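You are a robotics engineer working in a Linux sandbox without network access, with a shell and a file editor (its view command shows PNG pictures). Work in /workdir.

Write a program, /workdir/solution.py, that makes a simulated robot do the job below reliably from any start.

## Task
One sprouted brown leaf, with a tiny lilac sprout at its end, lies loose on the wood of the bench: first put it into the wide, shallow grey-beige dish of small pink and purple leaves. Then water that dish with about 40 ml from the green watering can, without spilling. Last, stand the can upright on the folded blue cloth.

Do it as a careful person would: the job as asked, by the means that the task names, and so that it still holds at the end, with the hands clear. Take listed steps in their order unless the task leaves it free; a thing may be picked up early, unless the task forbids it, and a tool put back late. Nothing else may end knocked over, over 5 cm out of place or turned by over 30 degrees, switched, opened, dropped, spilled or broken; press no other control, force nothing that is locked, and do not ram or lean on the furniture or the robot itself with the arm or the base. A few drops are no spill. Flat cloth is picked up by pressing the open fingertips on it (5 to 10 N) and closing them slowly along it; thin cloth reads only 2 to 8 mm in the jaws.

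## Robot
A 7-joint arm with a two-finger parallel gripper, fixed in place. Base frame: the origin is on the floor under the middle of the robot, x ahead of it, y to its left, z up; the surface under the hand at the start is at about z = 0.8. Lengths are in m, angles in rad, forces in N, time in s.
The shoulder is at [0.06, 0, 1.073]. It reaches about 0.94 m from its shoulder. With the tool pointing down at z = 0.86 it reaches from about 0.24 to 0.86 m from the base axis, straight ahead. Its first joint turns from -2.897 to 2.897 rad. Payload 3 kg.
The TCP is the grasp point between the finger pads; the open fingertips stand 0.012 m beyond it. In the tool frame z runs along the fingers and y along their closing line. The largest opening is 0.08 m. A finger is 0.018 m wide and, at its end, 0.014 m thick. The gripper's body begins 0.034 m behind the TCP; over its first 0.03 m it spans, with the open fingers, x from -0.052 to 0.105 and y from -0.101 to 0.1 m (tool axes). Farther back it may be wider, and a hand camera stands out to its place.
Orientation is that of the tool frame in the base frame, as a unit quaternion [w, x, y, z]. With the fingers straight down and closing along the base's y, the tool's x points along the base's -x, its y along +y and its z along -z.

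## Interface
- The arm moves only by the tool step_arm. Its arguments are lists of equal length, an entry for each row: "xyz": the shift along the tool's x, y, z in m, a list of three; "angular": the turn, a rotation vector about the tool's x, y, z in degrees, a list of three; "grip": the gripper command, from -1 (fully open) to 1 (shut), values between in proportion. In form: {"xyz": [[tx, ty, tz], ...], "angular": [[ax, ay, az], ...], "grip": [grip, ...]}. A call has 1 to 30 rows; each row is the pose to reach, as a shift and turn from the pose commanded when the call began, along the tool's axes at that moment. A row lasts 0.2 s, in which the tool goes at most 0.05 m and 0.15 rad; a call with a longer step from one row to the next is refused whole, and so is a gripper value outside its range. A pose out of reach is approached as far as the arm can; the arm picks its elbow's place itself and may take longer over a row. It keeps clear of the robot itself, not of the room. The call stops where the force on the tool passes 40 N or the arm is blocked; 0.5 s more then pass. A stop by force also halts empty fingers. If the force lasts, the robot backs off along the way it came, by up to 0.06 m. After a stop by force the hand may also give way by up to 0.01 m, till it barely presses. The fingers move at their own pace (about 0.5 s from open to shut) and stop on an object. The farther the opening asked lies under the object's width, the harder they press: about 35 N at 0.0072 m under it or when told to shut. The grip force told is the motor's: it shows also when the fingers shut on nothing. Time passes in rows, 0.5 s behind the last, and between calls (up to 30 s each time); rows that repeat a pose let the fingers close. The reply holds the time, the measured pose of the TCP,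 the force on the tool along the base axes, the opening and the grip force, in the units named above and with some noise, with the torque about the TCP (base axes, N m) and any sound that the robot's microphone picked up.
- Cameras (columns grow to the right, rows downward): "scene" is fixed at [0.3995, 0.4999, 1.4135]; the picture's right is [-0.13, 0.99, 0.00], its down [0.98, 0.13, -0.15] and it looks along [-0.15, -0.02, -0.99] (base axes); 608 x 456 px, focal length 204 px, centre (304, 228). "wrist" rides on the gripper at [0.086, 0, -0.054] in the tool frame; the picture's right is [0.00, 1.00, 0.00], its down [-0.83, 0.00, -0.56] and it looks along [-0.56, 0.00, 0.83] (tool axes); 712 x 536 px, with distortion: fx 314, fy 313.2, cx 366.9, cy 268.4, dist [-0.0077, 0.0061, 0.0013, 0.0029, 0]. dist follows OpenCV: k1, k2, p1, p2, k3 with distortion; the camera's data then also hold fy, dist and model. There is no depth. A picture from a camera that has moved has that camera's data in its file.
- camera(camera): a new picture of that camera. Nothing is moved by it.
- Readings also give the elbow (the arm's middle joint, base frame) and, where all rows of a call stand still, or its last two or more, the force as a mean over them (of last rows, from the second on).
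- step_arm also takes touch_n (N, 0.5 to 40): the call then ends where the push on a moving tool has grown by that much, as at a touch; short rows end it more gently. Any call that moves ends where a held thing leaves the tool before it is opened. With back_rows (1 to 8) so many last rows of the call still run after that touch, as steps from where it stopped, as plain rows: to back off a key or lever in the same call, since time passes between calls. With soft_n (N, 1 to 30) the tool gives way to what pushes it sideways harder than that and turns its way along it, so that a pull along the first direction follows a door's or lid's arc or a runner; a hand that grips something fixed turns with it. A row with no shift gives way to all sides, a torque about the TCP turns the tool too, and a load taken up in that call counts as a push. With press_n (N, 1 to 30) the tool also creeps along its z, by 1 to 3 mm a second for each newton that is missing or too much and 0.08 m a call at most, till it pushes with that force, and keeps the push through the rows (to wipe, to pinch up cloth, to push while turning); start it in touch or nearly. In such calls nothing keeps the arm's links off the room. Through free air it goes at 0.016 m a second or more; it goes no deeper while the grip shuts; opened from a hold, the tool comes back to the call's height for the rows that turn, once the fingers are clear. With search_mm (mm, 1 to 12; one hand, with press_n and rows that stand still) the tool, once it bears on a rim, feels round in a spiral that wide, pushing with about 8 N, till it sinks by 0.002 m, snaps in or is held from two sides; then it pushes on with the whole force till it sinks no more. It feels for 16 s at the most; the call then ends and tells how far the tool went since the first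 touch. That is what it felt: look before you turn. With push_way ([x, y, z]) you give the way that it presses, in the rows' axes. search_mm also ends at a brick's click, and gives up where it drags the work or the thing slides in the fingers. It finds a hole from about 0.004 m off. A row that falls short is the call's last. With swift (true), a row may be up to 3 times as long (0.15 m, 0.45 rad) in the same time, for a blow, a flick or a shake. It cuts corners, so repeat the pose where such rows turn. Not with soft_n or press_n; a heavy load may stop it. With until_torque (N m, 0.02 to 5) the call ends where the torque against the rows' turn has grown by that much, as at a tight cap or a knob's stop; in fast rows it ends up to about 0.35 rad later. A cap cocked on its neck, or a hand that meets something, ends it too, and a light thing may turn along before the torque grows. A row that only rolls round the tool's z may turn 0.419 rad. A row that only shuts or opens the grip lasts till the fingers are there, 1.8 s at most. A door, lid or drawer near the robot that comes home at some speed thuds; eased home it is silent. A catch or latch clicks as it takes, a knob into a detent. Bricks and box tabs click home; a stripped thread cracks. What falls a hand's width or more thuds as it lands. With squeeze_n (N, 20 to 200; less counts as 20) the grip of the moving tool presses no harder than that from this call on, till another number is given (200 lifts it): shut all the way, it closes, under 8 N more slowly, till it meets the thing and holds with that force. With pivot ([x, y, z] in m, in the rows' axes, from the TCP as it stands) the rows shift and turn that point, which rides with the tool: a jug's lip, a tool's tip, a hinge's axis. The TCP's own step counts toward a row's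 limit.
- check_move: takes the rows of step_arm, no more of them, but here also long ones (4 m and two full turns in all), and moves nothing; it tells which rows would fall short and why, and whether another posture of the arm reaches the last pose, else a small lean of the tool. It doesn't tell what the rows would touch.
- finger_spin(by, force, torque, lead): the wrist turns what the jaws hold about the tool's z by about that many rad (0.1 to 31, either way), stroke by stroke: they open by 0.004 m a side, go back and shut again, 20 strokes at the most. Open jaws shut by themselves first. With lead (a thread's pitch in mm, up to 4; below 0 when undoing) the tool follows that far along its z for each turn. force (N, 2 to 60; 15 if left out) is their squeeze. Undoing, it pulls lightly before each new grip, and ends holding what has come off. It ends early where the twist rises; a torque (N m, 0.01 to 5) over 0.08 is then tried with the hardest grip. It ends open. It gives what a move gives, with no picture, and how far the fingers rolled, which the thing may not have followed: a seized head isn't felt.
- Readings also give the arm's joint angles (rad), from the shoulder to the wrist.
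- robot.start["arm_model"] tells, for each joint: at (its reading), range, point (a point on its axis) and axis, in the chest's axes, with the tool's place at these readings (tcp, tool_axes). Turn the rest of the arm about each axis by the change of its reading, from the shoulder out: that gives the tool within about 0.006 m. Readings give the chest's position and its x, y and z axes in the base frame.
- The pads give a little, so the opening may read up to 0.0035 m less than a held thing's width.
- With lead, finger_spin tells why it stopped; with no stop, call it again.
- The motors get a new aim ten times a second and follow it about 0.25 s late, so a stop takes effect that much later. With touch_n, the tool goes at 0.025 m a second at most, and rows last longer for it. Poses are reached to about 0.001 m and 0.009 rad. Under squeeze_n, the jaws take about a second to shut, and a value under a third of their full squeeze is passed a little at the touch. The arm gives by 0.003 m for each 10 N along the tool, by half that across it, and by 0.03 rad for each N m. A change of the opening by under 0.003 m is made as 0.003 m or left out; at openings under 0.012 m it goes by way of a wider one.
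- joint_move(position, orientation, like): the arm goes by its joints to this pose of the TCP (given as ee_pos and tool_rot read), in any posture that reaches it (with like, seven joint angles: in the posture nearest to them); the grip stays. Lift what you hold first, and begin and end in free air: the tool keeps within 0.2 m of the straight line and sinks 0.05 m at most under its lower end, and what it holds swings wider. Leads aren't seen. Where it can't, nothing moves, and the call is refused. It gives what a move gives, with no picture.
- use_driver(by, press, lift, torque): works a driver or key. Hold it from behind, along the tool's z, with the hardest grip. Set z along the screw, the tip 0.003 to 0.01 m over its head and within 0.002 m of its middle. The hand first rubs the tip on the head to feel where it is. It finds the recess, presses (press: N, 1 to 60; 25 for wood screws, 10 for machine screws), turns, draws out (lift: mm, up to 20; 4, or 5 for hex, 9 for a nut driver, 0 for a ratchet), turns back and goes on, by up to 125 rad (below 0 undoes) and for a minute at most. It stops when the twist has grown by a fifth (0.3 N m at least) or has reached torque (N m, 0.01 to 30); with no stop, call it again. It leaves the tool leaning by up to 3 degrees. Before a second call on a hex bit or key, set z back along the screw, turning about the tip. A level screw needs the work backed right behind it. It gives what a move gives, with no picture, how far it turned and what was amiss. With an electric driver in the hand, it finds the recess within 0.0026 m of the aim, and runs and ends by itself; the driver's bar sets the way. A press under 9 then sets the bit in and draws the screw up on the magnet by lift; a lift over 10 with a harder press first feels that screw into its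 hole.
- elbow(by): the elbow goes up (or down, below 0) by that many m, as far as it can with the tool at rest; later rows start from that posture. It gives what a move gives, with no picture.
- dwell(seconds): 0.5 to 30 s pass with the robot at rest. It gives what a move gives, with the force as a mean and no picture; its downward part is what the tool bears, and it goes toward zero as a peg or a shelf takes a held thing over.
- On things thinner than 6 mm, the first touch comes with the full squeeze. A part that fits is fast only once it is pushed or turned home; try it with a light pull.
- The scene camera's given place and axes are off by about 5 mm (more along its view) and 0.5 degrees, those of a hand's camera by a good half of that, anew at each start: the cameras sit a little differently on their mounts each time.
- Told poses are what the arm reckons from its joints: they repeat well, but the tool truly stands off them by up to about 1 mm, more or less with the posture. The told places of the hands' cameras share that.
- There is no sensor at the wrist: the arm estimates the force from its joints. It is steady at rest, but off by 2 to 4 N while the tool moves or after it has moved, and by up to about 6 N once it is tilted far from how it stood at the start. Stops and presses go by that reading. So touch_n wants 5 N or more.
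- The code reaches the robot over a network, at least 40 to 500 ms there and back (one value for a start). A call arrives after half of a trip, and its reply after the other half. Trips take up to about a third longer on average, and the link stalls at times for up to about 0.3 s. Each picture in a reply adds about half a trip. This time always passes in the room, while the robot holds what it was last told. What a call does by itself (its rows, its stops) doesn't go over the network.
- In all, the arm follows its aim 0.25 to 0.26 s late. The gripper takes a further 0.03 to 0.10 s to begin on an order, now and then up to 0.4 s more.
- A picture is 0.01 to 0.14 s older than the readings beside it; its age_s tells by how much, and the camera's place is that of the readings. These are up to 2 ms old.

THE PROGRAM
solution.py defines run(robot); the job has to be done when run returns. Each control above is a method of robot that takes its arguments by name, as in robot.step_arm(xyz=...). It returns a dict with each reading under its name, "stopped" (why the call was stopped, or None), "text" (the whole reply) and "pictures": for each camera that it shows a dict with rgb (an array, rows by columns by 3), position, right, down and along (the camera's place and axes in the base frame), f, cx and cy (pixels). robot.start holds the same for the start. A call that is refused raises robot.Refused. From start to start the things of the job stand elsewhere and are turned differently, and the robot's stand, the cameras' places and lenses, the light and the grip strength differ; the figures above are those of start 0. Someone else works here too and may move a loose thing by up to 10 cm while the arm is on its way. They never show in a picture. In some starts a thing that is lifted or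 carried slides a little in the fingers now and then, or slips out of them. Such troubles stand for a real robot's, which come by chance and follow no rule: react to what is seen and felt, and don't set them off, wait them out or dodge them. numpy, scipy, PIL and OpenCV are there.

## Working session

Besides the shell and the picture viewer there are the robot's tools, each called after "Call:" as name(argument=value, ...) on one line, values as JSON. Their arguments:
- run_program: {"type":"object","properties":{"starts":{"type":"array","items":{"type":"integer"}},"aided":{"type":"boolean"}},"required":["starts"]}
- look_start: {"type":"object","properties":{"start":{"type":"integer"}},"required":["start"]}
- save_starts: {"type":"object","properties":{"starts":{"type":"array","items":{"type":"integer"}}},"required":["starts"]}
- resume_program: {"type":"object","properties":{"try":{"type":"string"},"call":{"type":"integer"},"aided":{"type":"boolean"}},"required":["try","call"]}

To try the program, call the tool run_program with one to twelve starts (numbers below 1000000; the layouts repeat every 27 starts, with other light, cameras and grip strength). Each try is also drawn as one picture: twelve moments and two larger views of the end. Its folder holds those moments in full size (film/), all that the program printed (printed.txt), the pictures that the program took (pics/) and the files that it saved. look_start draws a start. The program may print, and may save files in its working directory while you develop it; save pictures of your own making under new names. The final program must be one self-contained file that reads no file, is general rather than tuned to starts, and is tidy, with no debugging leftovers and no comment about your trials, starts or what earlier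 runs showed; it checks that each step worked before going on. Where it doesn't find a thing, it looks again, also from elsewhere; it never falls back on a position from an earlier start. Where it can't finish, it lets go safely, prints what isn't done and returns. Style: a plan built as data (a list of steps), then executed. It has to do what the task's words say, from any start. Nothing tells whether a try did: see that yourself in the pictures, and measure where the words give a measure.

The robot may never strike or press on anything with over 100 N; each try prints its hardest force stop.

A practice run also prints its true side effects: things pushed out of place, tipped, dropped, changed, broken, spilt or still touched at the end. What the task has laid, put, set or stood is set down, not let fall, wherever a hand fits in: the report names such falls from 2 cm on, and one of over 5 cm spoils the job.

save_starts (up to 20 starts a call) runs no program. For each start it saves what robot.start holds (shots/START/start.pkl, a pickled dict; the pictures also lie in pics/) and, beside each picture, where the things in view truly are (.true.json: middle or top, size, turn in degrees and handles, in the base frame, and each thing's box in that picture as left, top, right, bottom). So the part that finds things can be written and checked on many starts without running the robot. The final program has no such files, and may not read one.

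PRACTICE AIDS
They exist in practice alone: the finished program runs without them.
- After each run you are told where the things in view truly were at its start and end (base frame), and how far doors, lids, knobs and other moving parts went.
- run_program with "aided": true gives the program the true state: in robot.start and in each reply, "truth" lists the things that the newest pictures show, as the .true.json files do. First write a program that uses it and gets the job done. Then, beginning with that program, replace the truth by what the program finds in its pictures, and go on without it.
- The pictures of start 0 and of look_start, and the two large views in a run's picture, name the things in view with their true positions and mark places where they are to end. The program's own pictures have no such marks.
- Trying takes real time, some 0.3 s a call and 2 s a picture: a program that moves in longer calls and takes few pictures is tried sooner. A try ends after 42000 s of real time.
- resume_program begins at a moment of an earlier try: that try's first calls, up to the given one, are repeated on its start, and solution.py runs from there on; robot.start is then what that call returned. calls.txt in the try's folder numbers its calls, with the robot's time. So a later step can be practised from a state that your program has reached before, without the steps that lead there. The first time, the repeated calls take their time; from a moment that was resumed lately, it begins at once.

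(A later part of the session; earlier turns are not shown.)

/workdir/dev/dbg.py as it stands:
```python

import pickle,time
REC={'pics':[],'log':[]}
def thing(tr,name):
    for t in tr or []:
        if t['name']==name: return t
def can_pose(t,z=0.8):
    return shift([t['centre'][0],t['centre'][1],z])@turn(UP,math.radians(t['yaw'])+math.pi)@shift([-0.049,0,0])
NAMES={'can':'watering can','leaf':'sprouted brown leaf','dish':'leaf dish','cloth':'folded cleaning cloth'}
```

```bash
cd /workdir && cat mk.sh && wc -l dev/p[0-9].py && cat dev/p1.py dev/p2.py dev/p3.py
```

```text
#!/bin/bash
cat dev/p[0-9].py dev/dbg.py "$@" > solution.py
  115 dev/p1.py
  150 dev/p2.py
  111 dev/p3.py
  189 dev/p4.py
  118 dev/p5.py
  126 dev/p6.py
  425 dev/p7.py
 1234 total
import math
from dataclasses import dataclass
from functools import partial
from itertools import product

import cv2
import numpy as np
from scipy.interpolate import make_interp_spline
from scipy.ndimage import distance_transform_edt, map_coordinates
from scipy.optimize import brentq, least_squares
from scipy.spatial import Delaunay
from scipy.spatial.transform import Rotation

BENCH = 0.8
UP = np.array([0.0, 0.0, 1.0])
X_AXIS, Y_AXIS = np.eye(3)[:2]
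DEG = math.pi / 180


class Trouble(Exception):
    """A step didn't work."""


# --------------------------------------------------------------------- geometry

def unit(v):
    return np.asarray(v, float) / np.linalg.norm(v)


def wrap(angle):
    return (angle + math.pi) % (2 * math.pi) - math.pi


def heading(angle):
    return np.array([math.cos(angle), math.sin(angle), 0.0])


def bearing(v):
    return math.atan2(v[1], v[0])


def turn(axis, angle):
    """Pose that turns about an axis through the origin."""
    pose = np.eye(4)
    pose[:3, :3] = Rotation.from_rotvec(unit(axis) * angle).as_matrix()
    return pose


def shift(v):
    pose = np.eye(4)
    pose[:3, 3] = v
    return pose


def axes(z, x):
    """Pose with its z along `z` and its x as near to `x` as can be."""
    z = unit(z)
    x = unit(x - z * np.dot(x, z))
    pose = np.eye(4)
    pose[:3, :3] = np.column_stack([x, np.cross(z, x), z])
    return pose


def inverse(pose):
    return np.linalg.inv(pose)


def about(point, pose):
    """The same turn, made about a point."""
    return shift(point) @ pose @ shift(-np.asarray(point))


def apply(pose, points):
    return np.asarray(points) @ pose[:3, :3].T + pose[:3, 3]


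def rotvec(pose):
    return Rotation.from_matrix(pose[..., :3, :3]).as_rotvec()


def nudge(six):
    """Pose from a shift and a rotation vector."""
    pose = shift(six[:3])
    pose[:3, :3] = Rotation.from_rotvec(six[3:]).as_matrix()
    return pose


def gap(a, b):
    """Distance and angle between two poses."""
    step = inverse(a) @ b
    return np.linalg.norm(step[:3, 3]), np.linalg.norm(rotvec(step))


def blend(a, b, s):
    step = inverse(a) @ b
    return a @ nudge(np.r_[step[:3, 3], rotvec(step)] * s)


def apart(a, b):
    """Level distance between two poses."""
    return math.dist(a[:2, 3], b[:2, 3])


def upright(pose, z):
    """Pose with the same place and heading, standing at the level z."""
    return shift([pose[0, 3], pose[1, 3], z]) @ turn(UP, bearing(pose[:3, 0]))


def tilt_of(pose):
    """How far the pose's x dips under the level."""
    return math.asin(-pose[2, 0])


DOWN = axes(-UP, -X_AXIS)


# ---------------------------------------------------------------------- the arm

class Kinematics:
    """Forward and inverse kinematics, for many postures at once."""

    def __init__(self, start):
        model = start["arm_model"]
        chest = shift(start["chest position"])
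        chest[:3, :3] = np.array(start["chest axes"]).T
        self.zero = np.array(model["at"])
        self.points = apply(chest, model["point"])
        self.axes = np.array([unit(chest[:3, :3] @ a) for a in model["axis"]])
        tool_axes = np.array(model["tool_axes"])
        self.tool = chest @ shift(model["tcp"]) @ axes(tool_axes[2], tool_axes[0])
        self.shoulder = self.points[1]
        self.low, self.high = np.array(model["range"]).T
        self.low[3] = 0.5    # the elbow is straight here
        self.low[5] = 0.1    # and here the wrist

    def forward(self, q):
        """Tool poses, and the point and axis of each joint, for postures q (n x 7)."""
        chain = np.tile(np.eye(4), (len(q), 1, 1))
        points, directions = [], []
        for j, (point, axis) in enumerate(zip(self.points, self.axes)):
            points.append(chain[:, :3, :3] @ point + chain[:, :3, 3])
            directions.append(chain[:, :3, :3] @ axis)
            joint = np.tile(np.eye(4), (len(q), 1, 1))
            joint[:, :3, :3] = Rotation.from_rotvec(np.outer(q[:, j] - self.zero[j], axis)).as_matrix()
            joint[:, :3, 3] = point - joint[:, :3, :3] @ point
            chain = chain @ joint
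        return chain @ self.tool, np.stack(points, 1), np.stack(directions, 1)

    def postures(self, poses):
        """Elbow-up postures for these tool poses, with the last joint wound the better way."""
        out = poses[:, :3, 3] - self.shoulder
        q = np.tile([0.0, 0.3, 0.0, 1.8, 0.0, 1.05, 0.0], (2, len(poses), 1))
        q[..., 0] = np.arctan2(out[:, 1], out[:, 0])
        middle = (self.low[6] + self.high[6]) / 2
        roll = wrap(q[0, :, 0] - np.arctan2(-poses[:, 0, 1], poses[:, 1, 1]) - middle)
        q[..., 6] = middle + np.array([roll, roll - 2 * math.pi * np.sign(roll)])
        (first, margin), (second, other) = (self.solve(poses, np.clip(g, self.low, self.high), 20) for g in q)
        return np.where((other > margin + 0.05)[:, None], second, first)

    def solve(self, poses, q, rounds):
        """Postures near q for the poses, and their margins to the joints' ends (below 0: no reach)."""
        for k in range(rounds + 1):
            tool, points, directions = self.forward(q)
            error = np.hstack([poses[:, :3, 3] - tool[:, :3, 3],
                               0.3 * rotvec(poses[:, :3, :3] @ tool[:, :3, :3].transpose(0, 2, 1))])
            if k == rounds:
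                break
            swing = np.cross(directions, tool[:, None, :3, 3] - points)
            jac = np.concatenate([swing, 0.3 * directions], 2).transpose(0, 2, 1)
            pull = np.zeros_like(q)
            pull[:, 2] = -0.5 * q[:, 2] * (k < rounds - 3)
            rest = error[..., None] - jac @ pull[..., None]
            gram = jac @ jac.transpose(0, 2, 1) + 1e-4 * np.eye(6)
            step = pull + (jac.transpose(0, 2, 1) @ np.linalg.solve(gram, rest))[..., 0]
            step /= np.maximum(1, np.abs(step).max(1, keepdims=True) / 0.4)
            q = np.clip(q + step, self.low, self.high)
        miss = np.linalg.norm(error, axis=1)
        margin = np.minimum(q - self.low, self.high - q).min(1)
        return q, np.where(miss < 0.002, margin, -miss)

    def margins(self, paths, q):
        """The least margin along each of the paths (n x k poses), begun in the postures q."""
        q, least = np.broadcast_to(q, (len(paths), 7)), np.inf
        for k in range(paths.shape[1]):
            q, margin = self.solve(paths[:, k], q, 7)
            least = np.minimum(least, margin)
        return least


class Arm:
    """Moves the tool along poses given in the base frame."""

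    OPENING = 0.08

    def __init__(self, robot):
        self.robot = robot
        self.model = Kinematics(robot.start)
        self.reading = robot.start
        self.grip = 1 - 2 * min(self.width / self.OPENING, 1)

    @property
    def pose(self):
        w, x, y, z = self.reading["tool_rot"]
        pose = shift(self.reading["ee_pos"])
        pose[:3, :3] = Rotation.from_quat([x, y, z, w]).as_matrix()
        return pose

    @property
    def joints(self):
        return np.array(self.reading["joint angles"])

    @property
    def width(self):
        return self.reading["gripper_width"]

    @property
    def squeeze(self):
        return self.reading["gripper_force"]

    def send(self, poses, **options):
        """One call of step_arm. Tells whether it ran to its end."""
        steps = inverse(self.pose) @ np.array(poses)
        self.reading = self.robot.step_arm(xyz=steps[:, :3, 3].tolist(),
                                           angular=np.degrees(rotvec(steps)).tolist(),
                                           grip=[self.grip] * len(poses), **options)
        distance, angle = gap(poses[-1], self.pose)
        return not self.reading["stopped"] and distance < 0.008 and angle < 0.04

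    def follow(self, path, speed=0.2, spin=0.6, **options):
        """Goes through the poses, easing in and out. Tells whether it got to the last."""
        path = [self.pose] + list(path)
        rows = [max(d / speed, a / spin) / 0.2 + 1e-6 for d, a in map(gap, path, path[1:])]
        marks = np.r_[0, np.cumsum(rows)]
        calls = math.ceil(marks[-1] / 24)
        share = marks[-1] / calls
        count = math.ceil(share) + (4 if share > 2 else 1)
        pace = np.minimum(np.minimum(np.arange(count) + 1, count - np.arange(count)) / 4, 1)
        for call in range(calls):
            places = np.interp(share * (call + np.cumsum(pace) / pace.sum()), marks, np.arange(len(path)))
            legs = np.minimum(places.astype(int), len(path) - 2)
            if not self.send([blend(path[k], path[k + 1], s - k) for k, s in zip(legs, places)], **options):
                return False
        return True

    def move(self, path, **options):
        if not self.follow(path, **options):
            raise Trouble(f"the arm stopped short ({self.reading['stopped'] or 'out of reach'})")

    def jaws(self, width, rows=3, **options):
        self.grip = float(np.clip(1 - 2 * width / self.OPENING, -1, 1))
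        self.send([self.pose] * rows, **options)

    def pinch(self, widest, narrowest, force):
        """Closes the jaws in the smallest steps till they press with this force."""
        for width in np.arange(widest, narrowest, -0.0032):
            self.jaws(width)
            if self.squeeze > force:
                return

    def rest(self, seconds):
        self.reading = self.robot.dwell(seconds=seconds)

    def view(self):
        return View(self.robot.camera(camera="wrist")["pictures"]["wrist"], self.pose, self.width)


# --------------------------------------------------------------------- pictures

class View:
    """A wrist picture with its camera, and its colours measured against the wood's."""

    def __init__(self, picture, tool, opening):
        self.pose = shift(picture["position"]) @ axes(picture["along"], np.array(picture["right"]))
        self.focal = np.array([picture["f"], picture.get("fy", picture["f"])])
        self.centre = np.array([picture["cx"], picture["cy"]])
        self.lens = np.array(picture.get("dist", np.zeros(5)), float)
        self.rgb = cv2.GaussianBlur(np.asarray(picture["rgb"], np.float32), (0, 0), 0.6)
        self.size = self.rgb.shape[:2]
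        self.clear = ~self.gripper(tool, opening)
        red, green, blue = np.log(self.rgb + 4).transpose(2, 0, 1)
        greener, bluer = green - red, blue - green
        brown = self.clear & (abs(greener + 0.17) < 0.15) & (abs(bluer + 0.22) < 0.17)
        brown = brown if brown.sum() > 1000 else self.clear
        self.greener = greener - np.median(greener[brown])
        self.bluer = bluer - np.median(bluer[brown])
        self.lighter = green - np.median(green[brown])

    def project(self, points):
        local = apply(inverse(self.pose), points)
        depth = np.maximum(local[..., 2], 1e-3)
        x, y = np.clip(local[..., 0] / depth, -3, 3), np.clip(local[..., 1] / depth, -3, 3)
        k1, k2, p1, p2, k3 = self.lens
        r2 = x * x + y * y
        near = np.minimum(r2, 2.5)
        gain = 1 + near * (k1 + near * (k2 + near * k3))
        bent = np.stack([x * gain + 2 * p1 * x * y + p2 * (r2 + 2 * x * x),
                         y * gain + p1 * (r2 + 2 * y * y) + 2 * p2 * x * y], -1)
        return bent * self.focal + self.centre

    def rays(self, pixels):
        flat = (np.asarray(pixels, float).reshape(-1, 1, 2) - self.centre) / self.focal
        flat = cv2.undistortPoints(flat, np.eye(3), self.lens)[:, 0]
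        return np.column_stack([flat, np.ones(len(flat))]) @ self.pose[:3, :3].T

    def at_height(self, pixels, z):
        """Where the pixels' rays meet the level z."""
        rays, eye = self.rays(pixels), self.pose[:3, 3]
        return eye + rays * ((z - eye[2]) / np.minimum(rays[:, 2:], -1e-3))

    def sample(self, image, points):
        """The image at these points of the room; NaN where they aren't in view."""
        return pick(np.where(self.clear, image, np.nan), self.project(points))

    def cover(self, hulls):
        """Mask of the pixels covered by convex bodies, each given by its corners."""
        mask = np.zeros(self.size, np.uint8)
        for corners in self.project(hulls):
            cv2.fillConvexPoly(mask, cv2.convexHull(np.round(corners * 16).astype(np.int32)), 1, shift=4)
        return mask > 0

    def gripper(self, tool, opening):
        """Mask of the robot's own fingers and hand."""
        sections = [(0.014, 0.012, -0.004, 0.017), (-0.012, 0.014, -0.004, 0.022), (-0.040, 0.018, 0.003, 0.040)]
        fingers = [[[sx * x, side * (opening / 2 + y), z] for z, x, *ys in pair for y in ys for sx in (-1, 1)]
                   for pair in zip(sections, sections[1:]) for side in (-1, 1)]
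        mask = self.cover(apply(tool, np.array(fingers)))
        mask[int(0.92 * self.size[0]):] = True
        return mask

    @property
    def wood(self):
        """Bare wood or floor, with knots and gaps closed over."""
        plain = (abs(self.greener) < 0.13) & (self.bluer > -0.33) & (self.bluer < 0.14) & (self.lighter > -0.8)
        return cv2.medianBlur(plain.astype(np.uint8), 9) > 0

    @property
    def green(self):
        return (self.greener > 0.26) & (self.bluer > -0.22) & (self.bluer < 0.14)

    @property
    def blue(self):
        return (self.greener > 0.3) & (self.bluer > 0.45)

    @property
    def lilac(self):
        return (self.bluer - self.greener > 0.24) & (self.bluer > 0.2) & (self.greener < 0.25) & (self.lighter > -0.6)


def pick(image, pixels):
    """Interpolated values of an image; NaN outside it."""
    flat = pixels.reshape(-1, 2)
    values = map_coordinates(image.astype(np.float32), flat.T[::-1], order=1, cval=np.nan)
    return values.reshape(pixels.shape[:-1])


def grown(mask, pixels):
    return cv2.dilate(mask.astype(np.uint8), np.ones((2 * pixels + 1,) * 2)) > 0


def mean_seen(values, axis=None, unseen=0.0):
    """Mean of the values that aren't NaN."""
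    seen = np.isfinite(values).sum(axis)
    return np.where(seen > 0, np.nansum(values, axis) / np.maximum(seen, 1), unseen)


def grid(middle, reach, step):
    """Level square grid of points; the first index runs along x."""
    ticks = np.arange(-round(reach / step), round(reach / step) + 1) * step
    x, y = np.meshgrid(ticks, ticks, indexing="ij")
    return np.asarray(middle) + np.stack([x, y, 0 * x], -1)


def circle(radius, count=24, z=0.0):
    angles = np.arange(count) * 2 * math.pi / count
    return np.column_stack([radius * np.cos(angles), radius * np.sin(angles), np.full(count, z)])
```

```bash
cd /workdir && cat dev/p4.py
```

```text
# -------------------------------------------------------------- the watering can

def body_rings(profile, count):
    """Oval rings from rows of height, half length and half width."""
    return np.array([circle(1, count) * [a, b, 0] + z * UP for z, a, b in profile])


def tube_rings(spine, count):
    """Rings of a tube in the can's middle plane, from rows of x, z, half depth and half width."""
    centres = np.column_stack([spine[:, 0], 0 * spine[:, 0], spine[:, 1]])
    across = np.cross(np.gradient(centres, axis=0), Y_AXIS)
    around = circle(1, count)
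    return np.array([c + np.outer(around[:, 0] * depth, unit(n)) + np.outer(around[:, 1] * width, Y_AXIS)
                     for c, n, (depth, width) in zip(centres, across, spine[:, 2:])])


def segments(rings):
    """The convex pieces between neighbouring rings."""
    return np.concatenate([rings[:-1], rings[1:]], 1)


def resampled(rows_mm, count, smooth=True):
    rows = np.array(rows_mm, float) / 1000
    run = np.r_[0, np.cumsum(np.linalg.norm(np.diff(rows[:, :2], axis=0), axis=1))]
    return make_interp_spline(run, rows, k=3 if smooth else 1)(np.linspace(0, run[-1], count))


class Can:
    """The can's shape. Its frame lies in the middle of its foot, with x toward the spout."""

    BODY = resampled([(0, 67, 45), (4, 68, 46), (78, 66, 44.5), (90, 62, 42), (117, 43, 29), (126, 42, 28.5)],
                     22, smooth=False)
    HANDLE = resampled([(x, z, 5, 8.3) for x, z in [
        (-68, 27), (-82, 50), (-88, 75), (-88.5, 100), (-85, 125), (-77, 145), (-66, 161), (-51, 173),
        (-33, 180), (-13, 181.5), (4, 179), (17, 171), (27, 157), (33, 140), (37, 123)]], 36)
    SPOUT = resampled([(62, 32, 15, 13), (89, 50, 12, 11), (109, 65, 10, 9.5), (129, 85, 8, 8),
                       (149, 110, 7, 7), (169, 136, 6, 6), (187, 161, 5.5, 5.5)], 22)
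    STRUT = resampled([(42, 118, 4.5, 4), (139, 105, 4.5, 4)], 10, smooth=False)
    TIP = np.array([0.187, 0.0, 0.161])
    HOLD = np.array([-0.041, 0.0, 0.177])
    BALANCE = np.array([0.0, 0.0, 0.180])

    PARTS = [body_rings(BODY, 48), tube_rings(HANDLE, 16), tube_rings(SPOUT, 16), tube_rings(STRUT, 12)]
    SKIN = np.vstack([rings.reshape(-1, 3) for rings in PARTS])
    CORE = np.vstack([rings.mean(1)[::2] for rings in PARTS[1:3]] + [circle(0.035, 6, z) for z in (0.015, 0.05)])

    @classmethod
    def mask(cls, view, pose):
        return np.any([view.cover(apply(pose, segments(rings))) for rings in cls.PARTS], 0)

    @classmethod
    def outline(cls, view, pose):
        """Points of the skin that lie on the can's outline in a view."""
        depth = cv2.distanceTransform(cls.mask(view, pose).astype(np.uint8), cv2.DIST_L2, 3)
        return cls.SKIN[view.sample(depth, apply(pose, cls.SKIN)) < 1.2]

    @classmethod
    def fit(cls, views, pose):
        """Pose of a standing can near this one, with its outline on the green's edges; None if none fits."""
        freedom = np.array([0.02, 0.02, 0.0002, 0.0003, 0.0003, 0.3])
        fields = []
        for view in views:
            green = cv2.medianBlur(view.green.astype(np.uint8), 3)
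            inside, outside = (cv2.distanceTransform(m, cv2.DIST_L2, 5) for m in (green, 1 - green))
            fields.append(cv2.GaussianBlur(np.where(green, 0.5 - inside, outside - 0.5), (0, 0), 0.8))

        def misses(scaled, outlines):
            placed = pose @ nudge(scaled * freedom)
            return np.concatenate([np.nan_to_num(pick(field, view.project(apply(placed, points))), nan=0.0)
                                   for view, field, points in zip(views, fields, outlines)])

        scaled = np.zeros(6)
        for slack in np.geomspace(5, 1, 5):
            outlines = [cls.outline(view, pose @ nudge(scaled * freedom)) for view in views]
            if sum(map(len, outlines)) < 60:
                return None
            scaled = least_squares(lambda s: np.r_[misses(s, outlines), s], scaled, loss="cauchy",
                                   f_scale=slack, max_nfev=12).x
        cls.share = np.mean(abs(misses(scaled, outlines)) < 1.5)
        if cls.share < 0.4:
            return None
        return upright(pose @ nudge(scaled * freedom), pose[2, 3])


def find_can(views, middle, reach):
    """Pose of the can, standing within reach of a place; None if it isn't seen."""
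    def greenness(points):
        return mean_seen(np.stack([view.sample(view.green, points) for view in views]), 0, unseen=0.3).mean(-1)

    places = grid(middle, reach, 0.015).reshape(-1, 1, 3)
    places = places[np.argsort(-greenness(places + Can.CORE[-12:]))[:150]]
    turns = [turn(UP, a) for a in np.arange(0, 360, 8) * DEG]
    scores = np.array([greenness(places + apply(t, Can.CORE)) for t in turns])
    k, n = np.unravel_index(scores.argmax(), scores.shape)
    return Can.fit(views, shift(places[n, 0]) @ turns[k]) if scores[k, n] > 0.5 else None


# ------------------------------------------------------- the dish, cloth and leaf

DISH_RADIUS = 0.13
DISH_RIM = BENCH + 0.039
DISH_LEAVES = BENCH + 0.028
DISH_SOIL = BENCH + 0.02
CLOTH_TOP = BENCH + 0.02


def find_dish(views, middle, reach):
    """Middle of the disc of dark soil with purple leaves, at the bench's level; None if it isn't seen."""
    def shares(masks, points):
        return mean_seen(np.stack([v.sample(m, points) for v, m in zip(views, masks)]), 0).mean(-1)

    soil = [cv2.blur((v.lighter < -0.75).astype(np.float32), (5, 5)) for v in views]
    purple = [cv2.blur(v.lilac.astype(np.float32), (5, 5)) for v in views]
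    disc = np.vstack([circle(r, n, DISH_SOIL) for r, n in ((0.02, 5), (0.045, 11), (0.07, 17), (0.095, 23))])
    edge, wall = circle(0.100, 40, DISH_SOIL), circle(0.114, 40, DISH_SOIL + 0.005)
    rim = circle(DISH_RADIUS - 0.005, 40, DISH_RIM)

    places = grid([middle[0], middle[1], 0], reach, 0.02).reshape(-1, 1, 3)
    scores = np.minimum(shares(soil, places + disc), 0.4) * np.minimum(shares(purple, places + disc), 0.2)
    scores *= 1 - np.minimum(2 * shares(soil, places + rim), 0.8)
    places = grid(places[scores.argmax(), 0], 0.04, 0.003).reshape(-1, 1, 3)
    steps = shares(soil, places + edge) - shares(soil, places + wall) - shares(soil, places + rim)
    best = places[steps.argmax()]
    in_view = np.isfinite([v.sample(v.lighter, best + rim) for v in views]).any(0).mean()
    find_dish.last = np.array([in_view, steps.max(), shares(soil, best + disc), shares(purple, best + disc)])
    if in_view < 0.6 or steps.max() < 0.33 or shares(soil, best + disc) < 0.15 or shares(purple, best + disc) < 0.04:
        return None
    return shift(best[0] + BENCH * UP)


def blobs(mask):
    count, labels = cv2.connectedComponents(mask.astype(np.uint8))
    for label in range(1, count):
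        yield np.argwhere(labels == label)[:, ::-1]


def find_cloth(views, middle, reach):
    """Middle of the blue cloth's top, from a view that shows it whole; None if there is none."""
    for view in reversed(views):
        open_view = cv2.erode(view.clear.astype(np.uint8), np.ones((5, 5)), borderValue=0)
        blue = cv2.morphologyEx(view.blue.astype(np.uint8), cv2.MORPH_OPEN, np.ones((5, 5))) > 0
        for pixels in blobs(grown(blue, 20)):
            pixels = pixels[blue[pixels[:, 1], pixels[:, 0]]]
            if len(pixels) > 800 and open_view[pixels[:, 1], pixels[:, 0]].all():
                top = view.at_height(pixels, CLOTH_TOP - 0.005)[:, :2]
                centre, sides, _ = cv2.minAreaRect(top.astype(np.float32))
                if 0.12 < min(sides) and max(sides) < 0.24 and math.dist(centre, middle[:2]) < reach:
                    return shift([*centre, CLOTH_TOP])
    return None


def find_leaf(views, middle, reach, dish):
    """Pose of the leaf outside the dish: the middle of its blade, with x pointing away from its sprout."""
    blade = grid([0.025, 0, 0.004], 0.012, 0.002).reshape(-1, 3)
    blade = blade[np.linalg.norm(blade - blade.mean(0), axis=1) < 0.0121]
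    angles = np.arange(0, 360, 4) * DEG
    blades = np.array([apply(turn(UP, a), blade) for a in angles])
    best, best_score = None, 0.025
    for view in views:
        pink = np.clip(cv2.GaussianBlur(view.bluer - view.greener, (0, 0), 1.0), -0.1, 0.2)
        wood = view.wood
        in_dish = view.cover([apply(dish, circle(DISH_RADIUS + 0.005, z=DISH_RIM - BENCH))])
        for pixels in blobs(view.lilac & view.clear & ~in_dish):
            sprout = view.at_height(pixels.mean(0), BENCH + 0.006)[0]
            distance = math.dist(sprout, view.pose[:3, 3])
            size = math.sqrt(len(pixels)) * distance / view.focal[0]
            if not (0.006 < size < 0.022 and distance < 0.8 and math.dist(sprout[:2], middle[:2]) < reach):
                continue
            alone = mean_seen(view.sample(view.bluer > 0.2, sprout + circle(0.018, 48))) < 0.04
            if not alone or mean_seen(view.sample(wood, sprout + circle(0.055, 32))) < 0.5:
                continue
            tint = mean_seen(view.sample(pink, sprout + blades), 1)
            if tint.max() - np.median(tint) > best_score:
                best_score = tint.max() - np.median(tint)
                weights = np.maximum(tint - tint.max() + best_score / 2, 0)
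                way = bearing([weights @ np.cos(angles), weights @ np.sin(angles)])
                best = upright(shift(sprout + 0.026 * heading(way)) @ turn(UP, way), BENCH)
    return best


def changed(before, after, middle):
    """Share of a leaf-sized disc that looks different in two views, at its highest near a point."""
    patch = grid(middle, 0.06, 0.002)
    old, new = (np.stack([view.sample(cv2.GaussianBlur(image, (0, 0), 1.5), patch)
                          for image in (view.lighter, 2 * view.greener, 2 * view.bluer)]) for view in (before, after))
    differs = (np.linalg.norm(np.nan_to_num(new - old), axis=0) > 0.25).astype(np.float32)
    return cv2.blur(differs, (13, 13)).max()
```

```bash
cd /workdir && cat dev/p5.py dev/p6.py
```

```text
# ------------------------------------------------------------ the can in the hand

class Water:
    """The water in the can."""

    WALL = np.array([0.0644, 0.0439])
    FLOOR = 0.0024
    LIP = np.array([0.187, 0.0, 0.167])

    @classmethod
    def volume(cls, pose, level):
        """Millilitres in a can in this pose, filled to this height in the room."""
        z = np.linspace(cls.FLOOR, 0.11, 110)
        a, b = (np.interp(z, Can.BODY[:, 0], half - half[2]) + wall for half, wall in zip(Can.BODY.T[1:], cls.WALL))
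        slope = np.maximum(np.hypot(a * pose[2, 0], b * pose[2, 1]), 1e-3)
        cut = np.clip((level - pose[2, 3] - z * pose[2, 2]) / slope, -1, 1)
        return 1e6 * np.trapezoid(a * b * (math.pi / 2 + np.arcsin(cut) + cut * np.sqrt(1 - cut * cut)), z)

    @classmethod
    def level(cls, pose, volume):
        return brentq(lambda level: cls.volume(pose, level) - volume, pose[2, 3] - 0.1, pose[2, 3] + 0.2)

    @classmethod
    def onset(cls, volume):
        """The tilt at which this much water reaches the spout's lip."""
        def excess(tilt):
            pose = turn(Y_AXIS, tilt)
            return volume - cls.volume(pose, apply(pose, cls.LIP)[2])
        return brentq(excess, 0, 80 * DEG)

    @classmethod
    def edge(cls, pose, level, ring):
        """Points of the water's edge on the wall and floor, and the way out of the water at each."""
        points = ring * [*cls.WALL, 0]
        points[:, 2] = (level - apply(pose, points)[:, 2]) / pose[2, 2]
        dry = np.maximum(cls.FLOOR - points[:, 2:], 0)
        uphill = pose[2, :3] * [1, 1, 0]
        points += dry * (UP - uphill * pose[2, 2] / (uphill @ uphill + 1e-9))
        outward = np.where(dry > 0, uphill, ring / [*cls.WALL, 1])
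        return points, outward / np.linalg.norm(outward, axis=1, keepdims=True)


class Gauge:
    """Reads how the can hangs and how full it is, from the edges of its neck, its shoulder and the water."""

    RING = circle(1, 120)
    NECK = RING * [0.0386, 0.02745, 0] + [0.00045, 0, 0.1172]
    SHOULDER = body_rings(resampled(1000 * Can.BODY[11:18] + [0, -0.5, 1.07], 24, smooth=False), 120)
    CHANNELS = [[1, -2, 1], [-0.7, 1.4, -0.7], [1, -1.3, 1]]
    PLAY = np.array([0.003, 0.003, 0.003, 0.05, 0.1, 0.03])

    def __init__(self, view, pose, volume):
        self.view = view
        self.first = pose, Water.level(pose, volume) - pose[2, 3]
        change = np.zeros(7)
        for reach in (12, 6, 3, 3):
            self.trace(change, reach)
            change = least_squares(lambda c: np.r_[self.misses(c)[self.found], c], change,
                                   loss="cauchy", f_scale=max(reach / 4, 0.75), max_nfev=10).x
        self.pose, level = self.state(change)
        _, shoulder, water = np.split(self.found & (abs(self.misses(change)) < 1), 3)
        self.fits = shoulder.sum() > 0.85 * max(np.split(self.shown, 3)[1].sum(), 20)
        self.volume = Water.volume(self.pose, level) if water.sum() >= 12 else None

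    def state(self, change):
        """The can's pose, turned about its handle, and the water's level."""
        pose, depth = self.first
        pose = pose @ about(Can.HOLD, nudge(change[:6] * self.PLAY))
        return pose, pose[2, 3] + depth + 0.02 * change[6]

    def edges(self, change):
        """Points of the three edges in the room, and points just outside them."""
        pose, level = self.state(change)
        water, outward = Water.edge(pose, level, self.RING)
        points = np.vstack([self.NECK, self.shoulder, water])
        return apply(pose, points), apply(pose, points + 0.001 * np.vstack([self.RING, self.RING, outward]))

    def trace(self, change, reach):
        """Seeks each edge within reach pixels across its expected line."""
        view, pose = self.view, self.state(change)[0]
        spread = view.project(apply(pose, self.SHOULDER)) - view.project(apply(pose, 0.085 * UP))
        self.shoulder = self.SHOULDER[np.linalg.norm(spread, axis=2).argmax(0), np.arange(len(self.RING))]
        points, outside = self.edges(change)
        pixels = view.project(points)
        self.normals = view.project(outside) - pixels
        self.normals /= np.linalg.norm(self.normals, axis=1, keepdims=True)

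        (neck, _, water), (neck_pixels, _, water_pixels) = np.split(points, 3), np.split(pixels, 3)
        handle = grown(view.cover(apply(pose, segments(Can.PARTS[1][8:]))), 4)
        self.shown = (pick(handle, pixels) < 0.5) & np.r_[
            pick(grown(~view.cover([water]), 3), neck_pixels) < 0.5,
            (self.RING[:, 0] > -0.2) & (abs(self.shoulder[:, 1]) > 0.02),
            pick(grown(~view.cover([neck]), 4), water_pixels) < 0.5]

        steps = np.arange(-reach - 1.5, reach + 1.51, 0.25)
        lines = np.split(pixels[:, None] + steps[:, None] * self.normals[:, None], 3)
        profiles = np.vstack([pick(view.rgb @ mix, part) for mix, part in zip(self.CHANNELS, lines)])
        falls = np.nan_to_num(profiles[:, :-12] - profiles[:, 12:])
        near_peak = abs(np.arange(falls.shape[1]) - falls.argmax(1)[:, None]) < 12
        weights = np.maximum(falls - falls.max(1, keepdims=True) / 2, 0) * near_peak + 1e-9
        self.seen = pixels + (weights @ steps[6:-6] / weights.sum(1))[:, None] * self.normals
        self.found = self.shown & (falls.max(1) > 5)

    def misses(self, change):
        return ((self.view.project(self.edges(change)[0]) - self.seen) * self.normals).sum(1)

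    @classmethod
    def read(cls, view, pose, volume):
        """A settled reading of a can that may have swung in the jaws; None if its edges aren't found."""
        for swing in (0, 6, -6, 12, -12, 18):
            reading = cls(view, pose @ about(Can.HOLD, turn(Y_AXIS, swing * DEG)), volume)
            if reading.fits:
                for _ in range(2):
                    reading = cls(view, reading.pose, reading.volume or volume)
                return reading
        return None


# -------------------------------------------------------------- room and routes

class Room:
    """What stands where, and which ways are open to the hand."""

    REACH, CELL = 1.2, 0.01
    TALL = BENCH + 0.2    # taken as the height of everything that isn't seen to be bare wood
    POLE = np.array([-0.13, 0.16])
    HAND = np.array([[[-0.010, 0.040, -0.034], [0.010, 0.060, 0.012]],
                     [[-0.010, -0.060, -0.034], [0.010, -0.040, 0.012]],
                     [[-0.052, -0.101, -0.064], [0.105, 0.101, -0.034]],
                     [[-0.060, -0.105, -0.140], [0.125, 0.105, -0.064]],
                     [[-0.070, -0.070, -0.300], [0.070, 0.070, -0.140]]])
    HAND_POINTS = HAND[:, :1] + np.diff(HAND, axis=1) * list(product((0, 0.5, 1), (0, 0.5, 1), (0, 1)))
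    CAN_POINTS = Can.SKIN[np.linspace(0, len(Can.SKIN) - 1, 12 * 18).astype(int)].reshape(12, 18, 3)
    FOOTPRINTS = {"dish": DISH_RADIUS + 0.02, "cloth": 0.13, "can": 0.09, "leaf": 0.04}

    def __init__(self, arm):
        self.arm = arm
        self.foot = np.array([*arm.model.shoulder[:2], BENCH])
        self.cells = grid(self.foot, self.REACH, self.CELL)
        self.bare = np.zeros(self.cells.shape[:2], bool)
        self.places = {}
        self.on_bench = []

    def add(self, view):
        near = np.linalg.norm(self.cells - view.pose[:3, 3], axis=2) < 1.1
        self.bare |= near & (view.sample(view.wood, self.cells) > 0.9)

    def note(self, name, place):
        self.places[name] = place
        self.on_bench.extend(apply(place, circle(0.02, 4))[:, :2])
        self.bare |= np.linalg.norm((self.cells - place[:3, 3])[..., :2], axis=2) < self.FOOTPRINTS[name]

    def bare_around(self, points):
        """Level distance from the points to the nearest unknown thing; below 0 over it."""
        bare = cv2.medianBlur(self.bare.astype(np.uint8), 5) > 0
        field = self.CELL * (distance_transform_edt(bare) - distance_transform_edt(~bare))
        return np.nan_to_num(pick(field, ((points - self.cells[0, 0]) / self.CELL)[..., 1::-1]))

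    def crowding(self, tools, grip):
        """By how much the hand, and a can held in this grip, come too near to things at these poses."""
        parts = self.HAND_POINTS if grip is None else np.vstack([self.HAND_POINTS,
                                                                 apply(inverse(grip), self.CAN_POINTS)])
        points = np.einsum("nij,pkj->npki", tools[:, :3, :3], parts) + tools[:, None, None, :3, 3]
        posts = [(self.foot[:2], 0.12, 2.0), (self.POLE, 0.04, 2.0)]
        posts += [(self.places[name][:2, 3], radius, top) for name, radius, top in
                  (("dish", DISH_RADIUS, DISH_RIM), ("cloth", 0.11, CLOTH_TOP)) if name in self.places]
        things = [(np.linalg.norm(points[..., :2] - middle, axis=-1) - radius, top) for middle, radius, top in posts]
        total = 0
        for side, top in things + [(self.bare_around(points), self.TALL)]:
            gaps = outside(np.stack([side, points[..., 2] - top], -1)).min(2)
            total += np.maximum(0.035 - gaps, 0).sum(1)
        if grip is None and "can" in self.places:
            skin = apply(self.places["can"], self.CAN_POINTS.reshape(-1, 3))
            skin = np.einsum("nji,nkj->nki", tools[:, :3, :3], skin - tools[:, None, :3, 3])[:, :, None]
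            gaps = outside(np.maximum(self.HAND[:, 0] - skin, skin - self.HAND[:, 1])).min(1)
            total += 10 * np.maximum(0.02 - gaps, 0).sum(1)
        return total

    def rate(self, paths, grip, q=None):
        """Costs of tool paths (n x k poses), by crowding and by the joints' room; over 100 out of reach."""
        paths = np.asarray(paths)
        q = self.arm.model.postures(paths[:, 0]) if q is None else q
        margins = self.arm.model.margins(paths, q)
        crowding = self.crowding(paths.reshape(-1, 4, 4), grip).reshape(paths.shape[:2])
        return (20 * (crowding.max(1) + crowding.mean(1)) + 0.1 * np.linalg.norm(q - self.arm.joints, axis=-1)
                + 4 * np.maximum(0.3 - margins, 0) + 100 * (margins < 0.1) + 100 * (margins < 0))

    def ranked(self, paths, costs, grip):
        """Indices of the paths that are in reach, the best first."""
        rates = self.rate(paths, grip) + costs
        self.last = np.sort(rates)[:3]
        return [k for k in np.argsort(rates) if rates[k] < 100]

    def best(self, paths, costs, grip):
        for k in self.ranked(paths, costs, grip):
            return k
        raise Trouble("the place is out of reach")

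    def polar(self, pose):
        """Bearing, distance and height of a tool pose about the robot, then its yaw and its lean."""
        out = pose[:3, 3] - self.foot
        *_, z, w = Rotation.from_matrix((pose @ inverse(DOWN))[:3, :3]).as_quat()
        yaw = 2 * math.atan2(z, w)
        lean = rotvec(turn(UP, -yaw) @ pose @ inverse(DOWN))
        return np.array([bearing(out), math.hypot(*out[:2]), out[2], yaw, *lean[:2]])

    def from_polar(self, way, distance, height, yaw, *lean):
        place = self.foot + distance * heading(way) + height * UP
        return shift(place) @ turn(UP, yaw) @ nudge([0, 0, 0, *lean, 0]) @ DOWN

    def route(self, goal, grip):
        """Tool poses on the best way round the robot to a goal. A held can stays upright on it."""
        a, b = self.polar(self.arm.pose), self.polar(goal)
        roll = self.arm.model.postures(goal[None])[0, 6] - self.arm.joints[6]
        yaw = a[3] + b[0] - a[0] - roll
        b[3] = yaw + wrap(b[3] - yaw)
        ways = [[a, b]]
        for rise, distance in product((0, 0.06, 0.13), (1.0, 0.65, 0.5)):
            over = [np.r_[p[:2], max(a[2], b[2]) + rise, p[3:]] for p in (a, b)]
            near = [np.r_[p[0], min(p[1], distance), p[2:]] for p in over]
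            ways += [[a, *near, b], [a, over[0], *near, over[1], b]]
        paths, lengths = [], []
        for corners in map(np.array, ways):
            legs = np.linalg.norm(np.diff(corners, axis=0) * [0.6, 1, 1, 0.2, 0.2, 0.2], axis=1) + 1e-6
            along = make_interp_spline(np.r_[0, np.cumsum(legs)], corners, k=1)
            paths.append([self.from_polar(*p) for p in along(np.linspace(0, legs.sum(), 31)[1:])])
            lengths.append(legs.sum())
        rates = self.rate(paths, grip, self.arm.joints) + np.array(lengths)
        self.last = rates.argmin(), rates.min(), lengths[rates.argmin()]
        return paths[rates.argmin()]

    def free_spots(self):
        """Places on the bare wood between the things that were found on the bench."""
        known = np.array(self.on_bench)
        middle = (known.min(0) + known.max(0)) / 2
        spots = grid([*middle, BENCH], 0.4, 0.05).reshape(-1, 3)
        return spots[(Delaunay(known).find_simplex(spots[:, :2]) >= 0) & (self.bare_around(spots) > 0.07)]


def outside(excess):
    """Distance to a box, from how far a point stands out of it along each axis; below 0 within."""
    return np.linalg.norm(np.maximum(excess, 0), axis=-1) + np.minimum(excess.max(-1), 0)
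```

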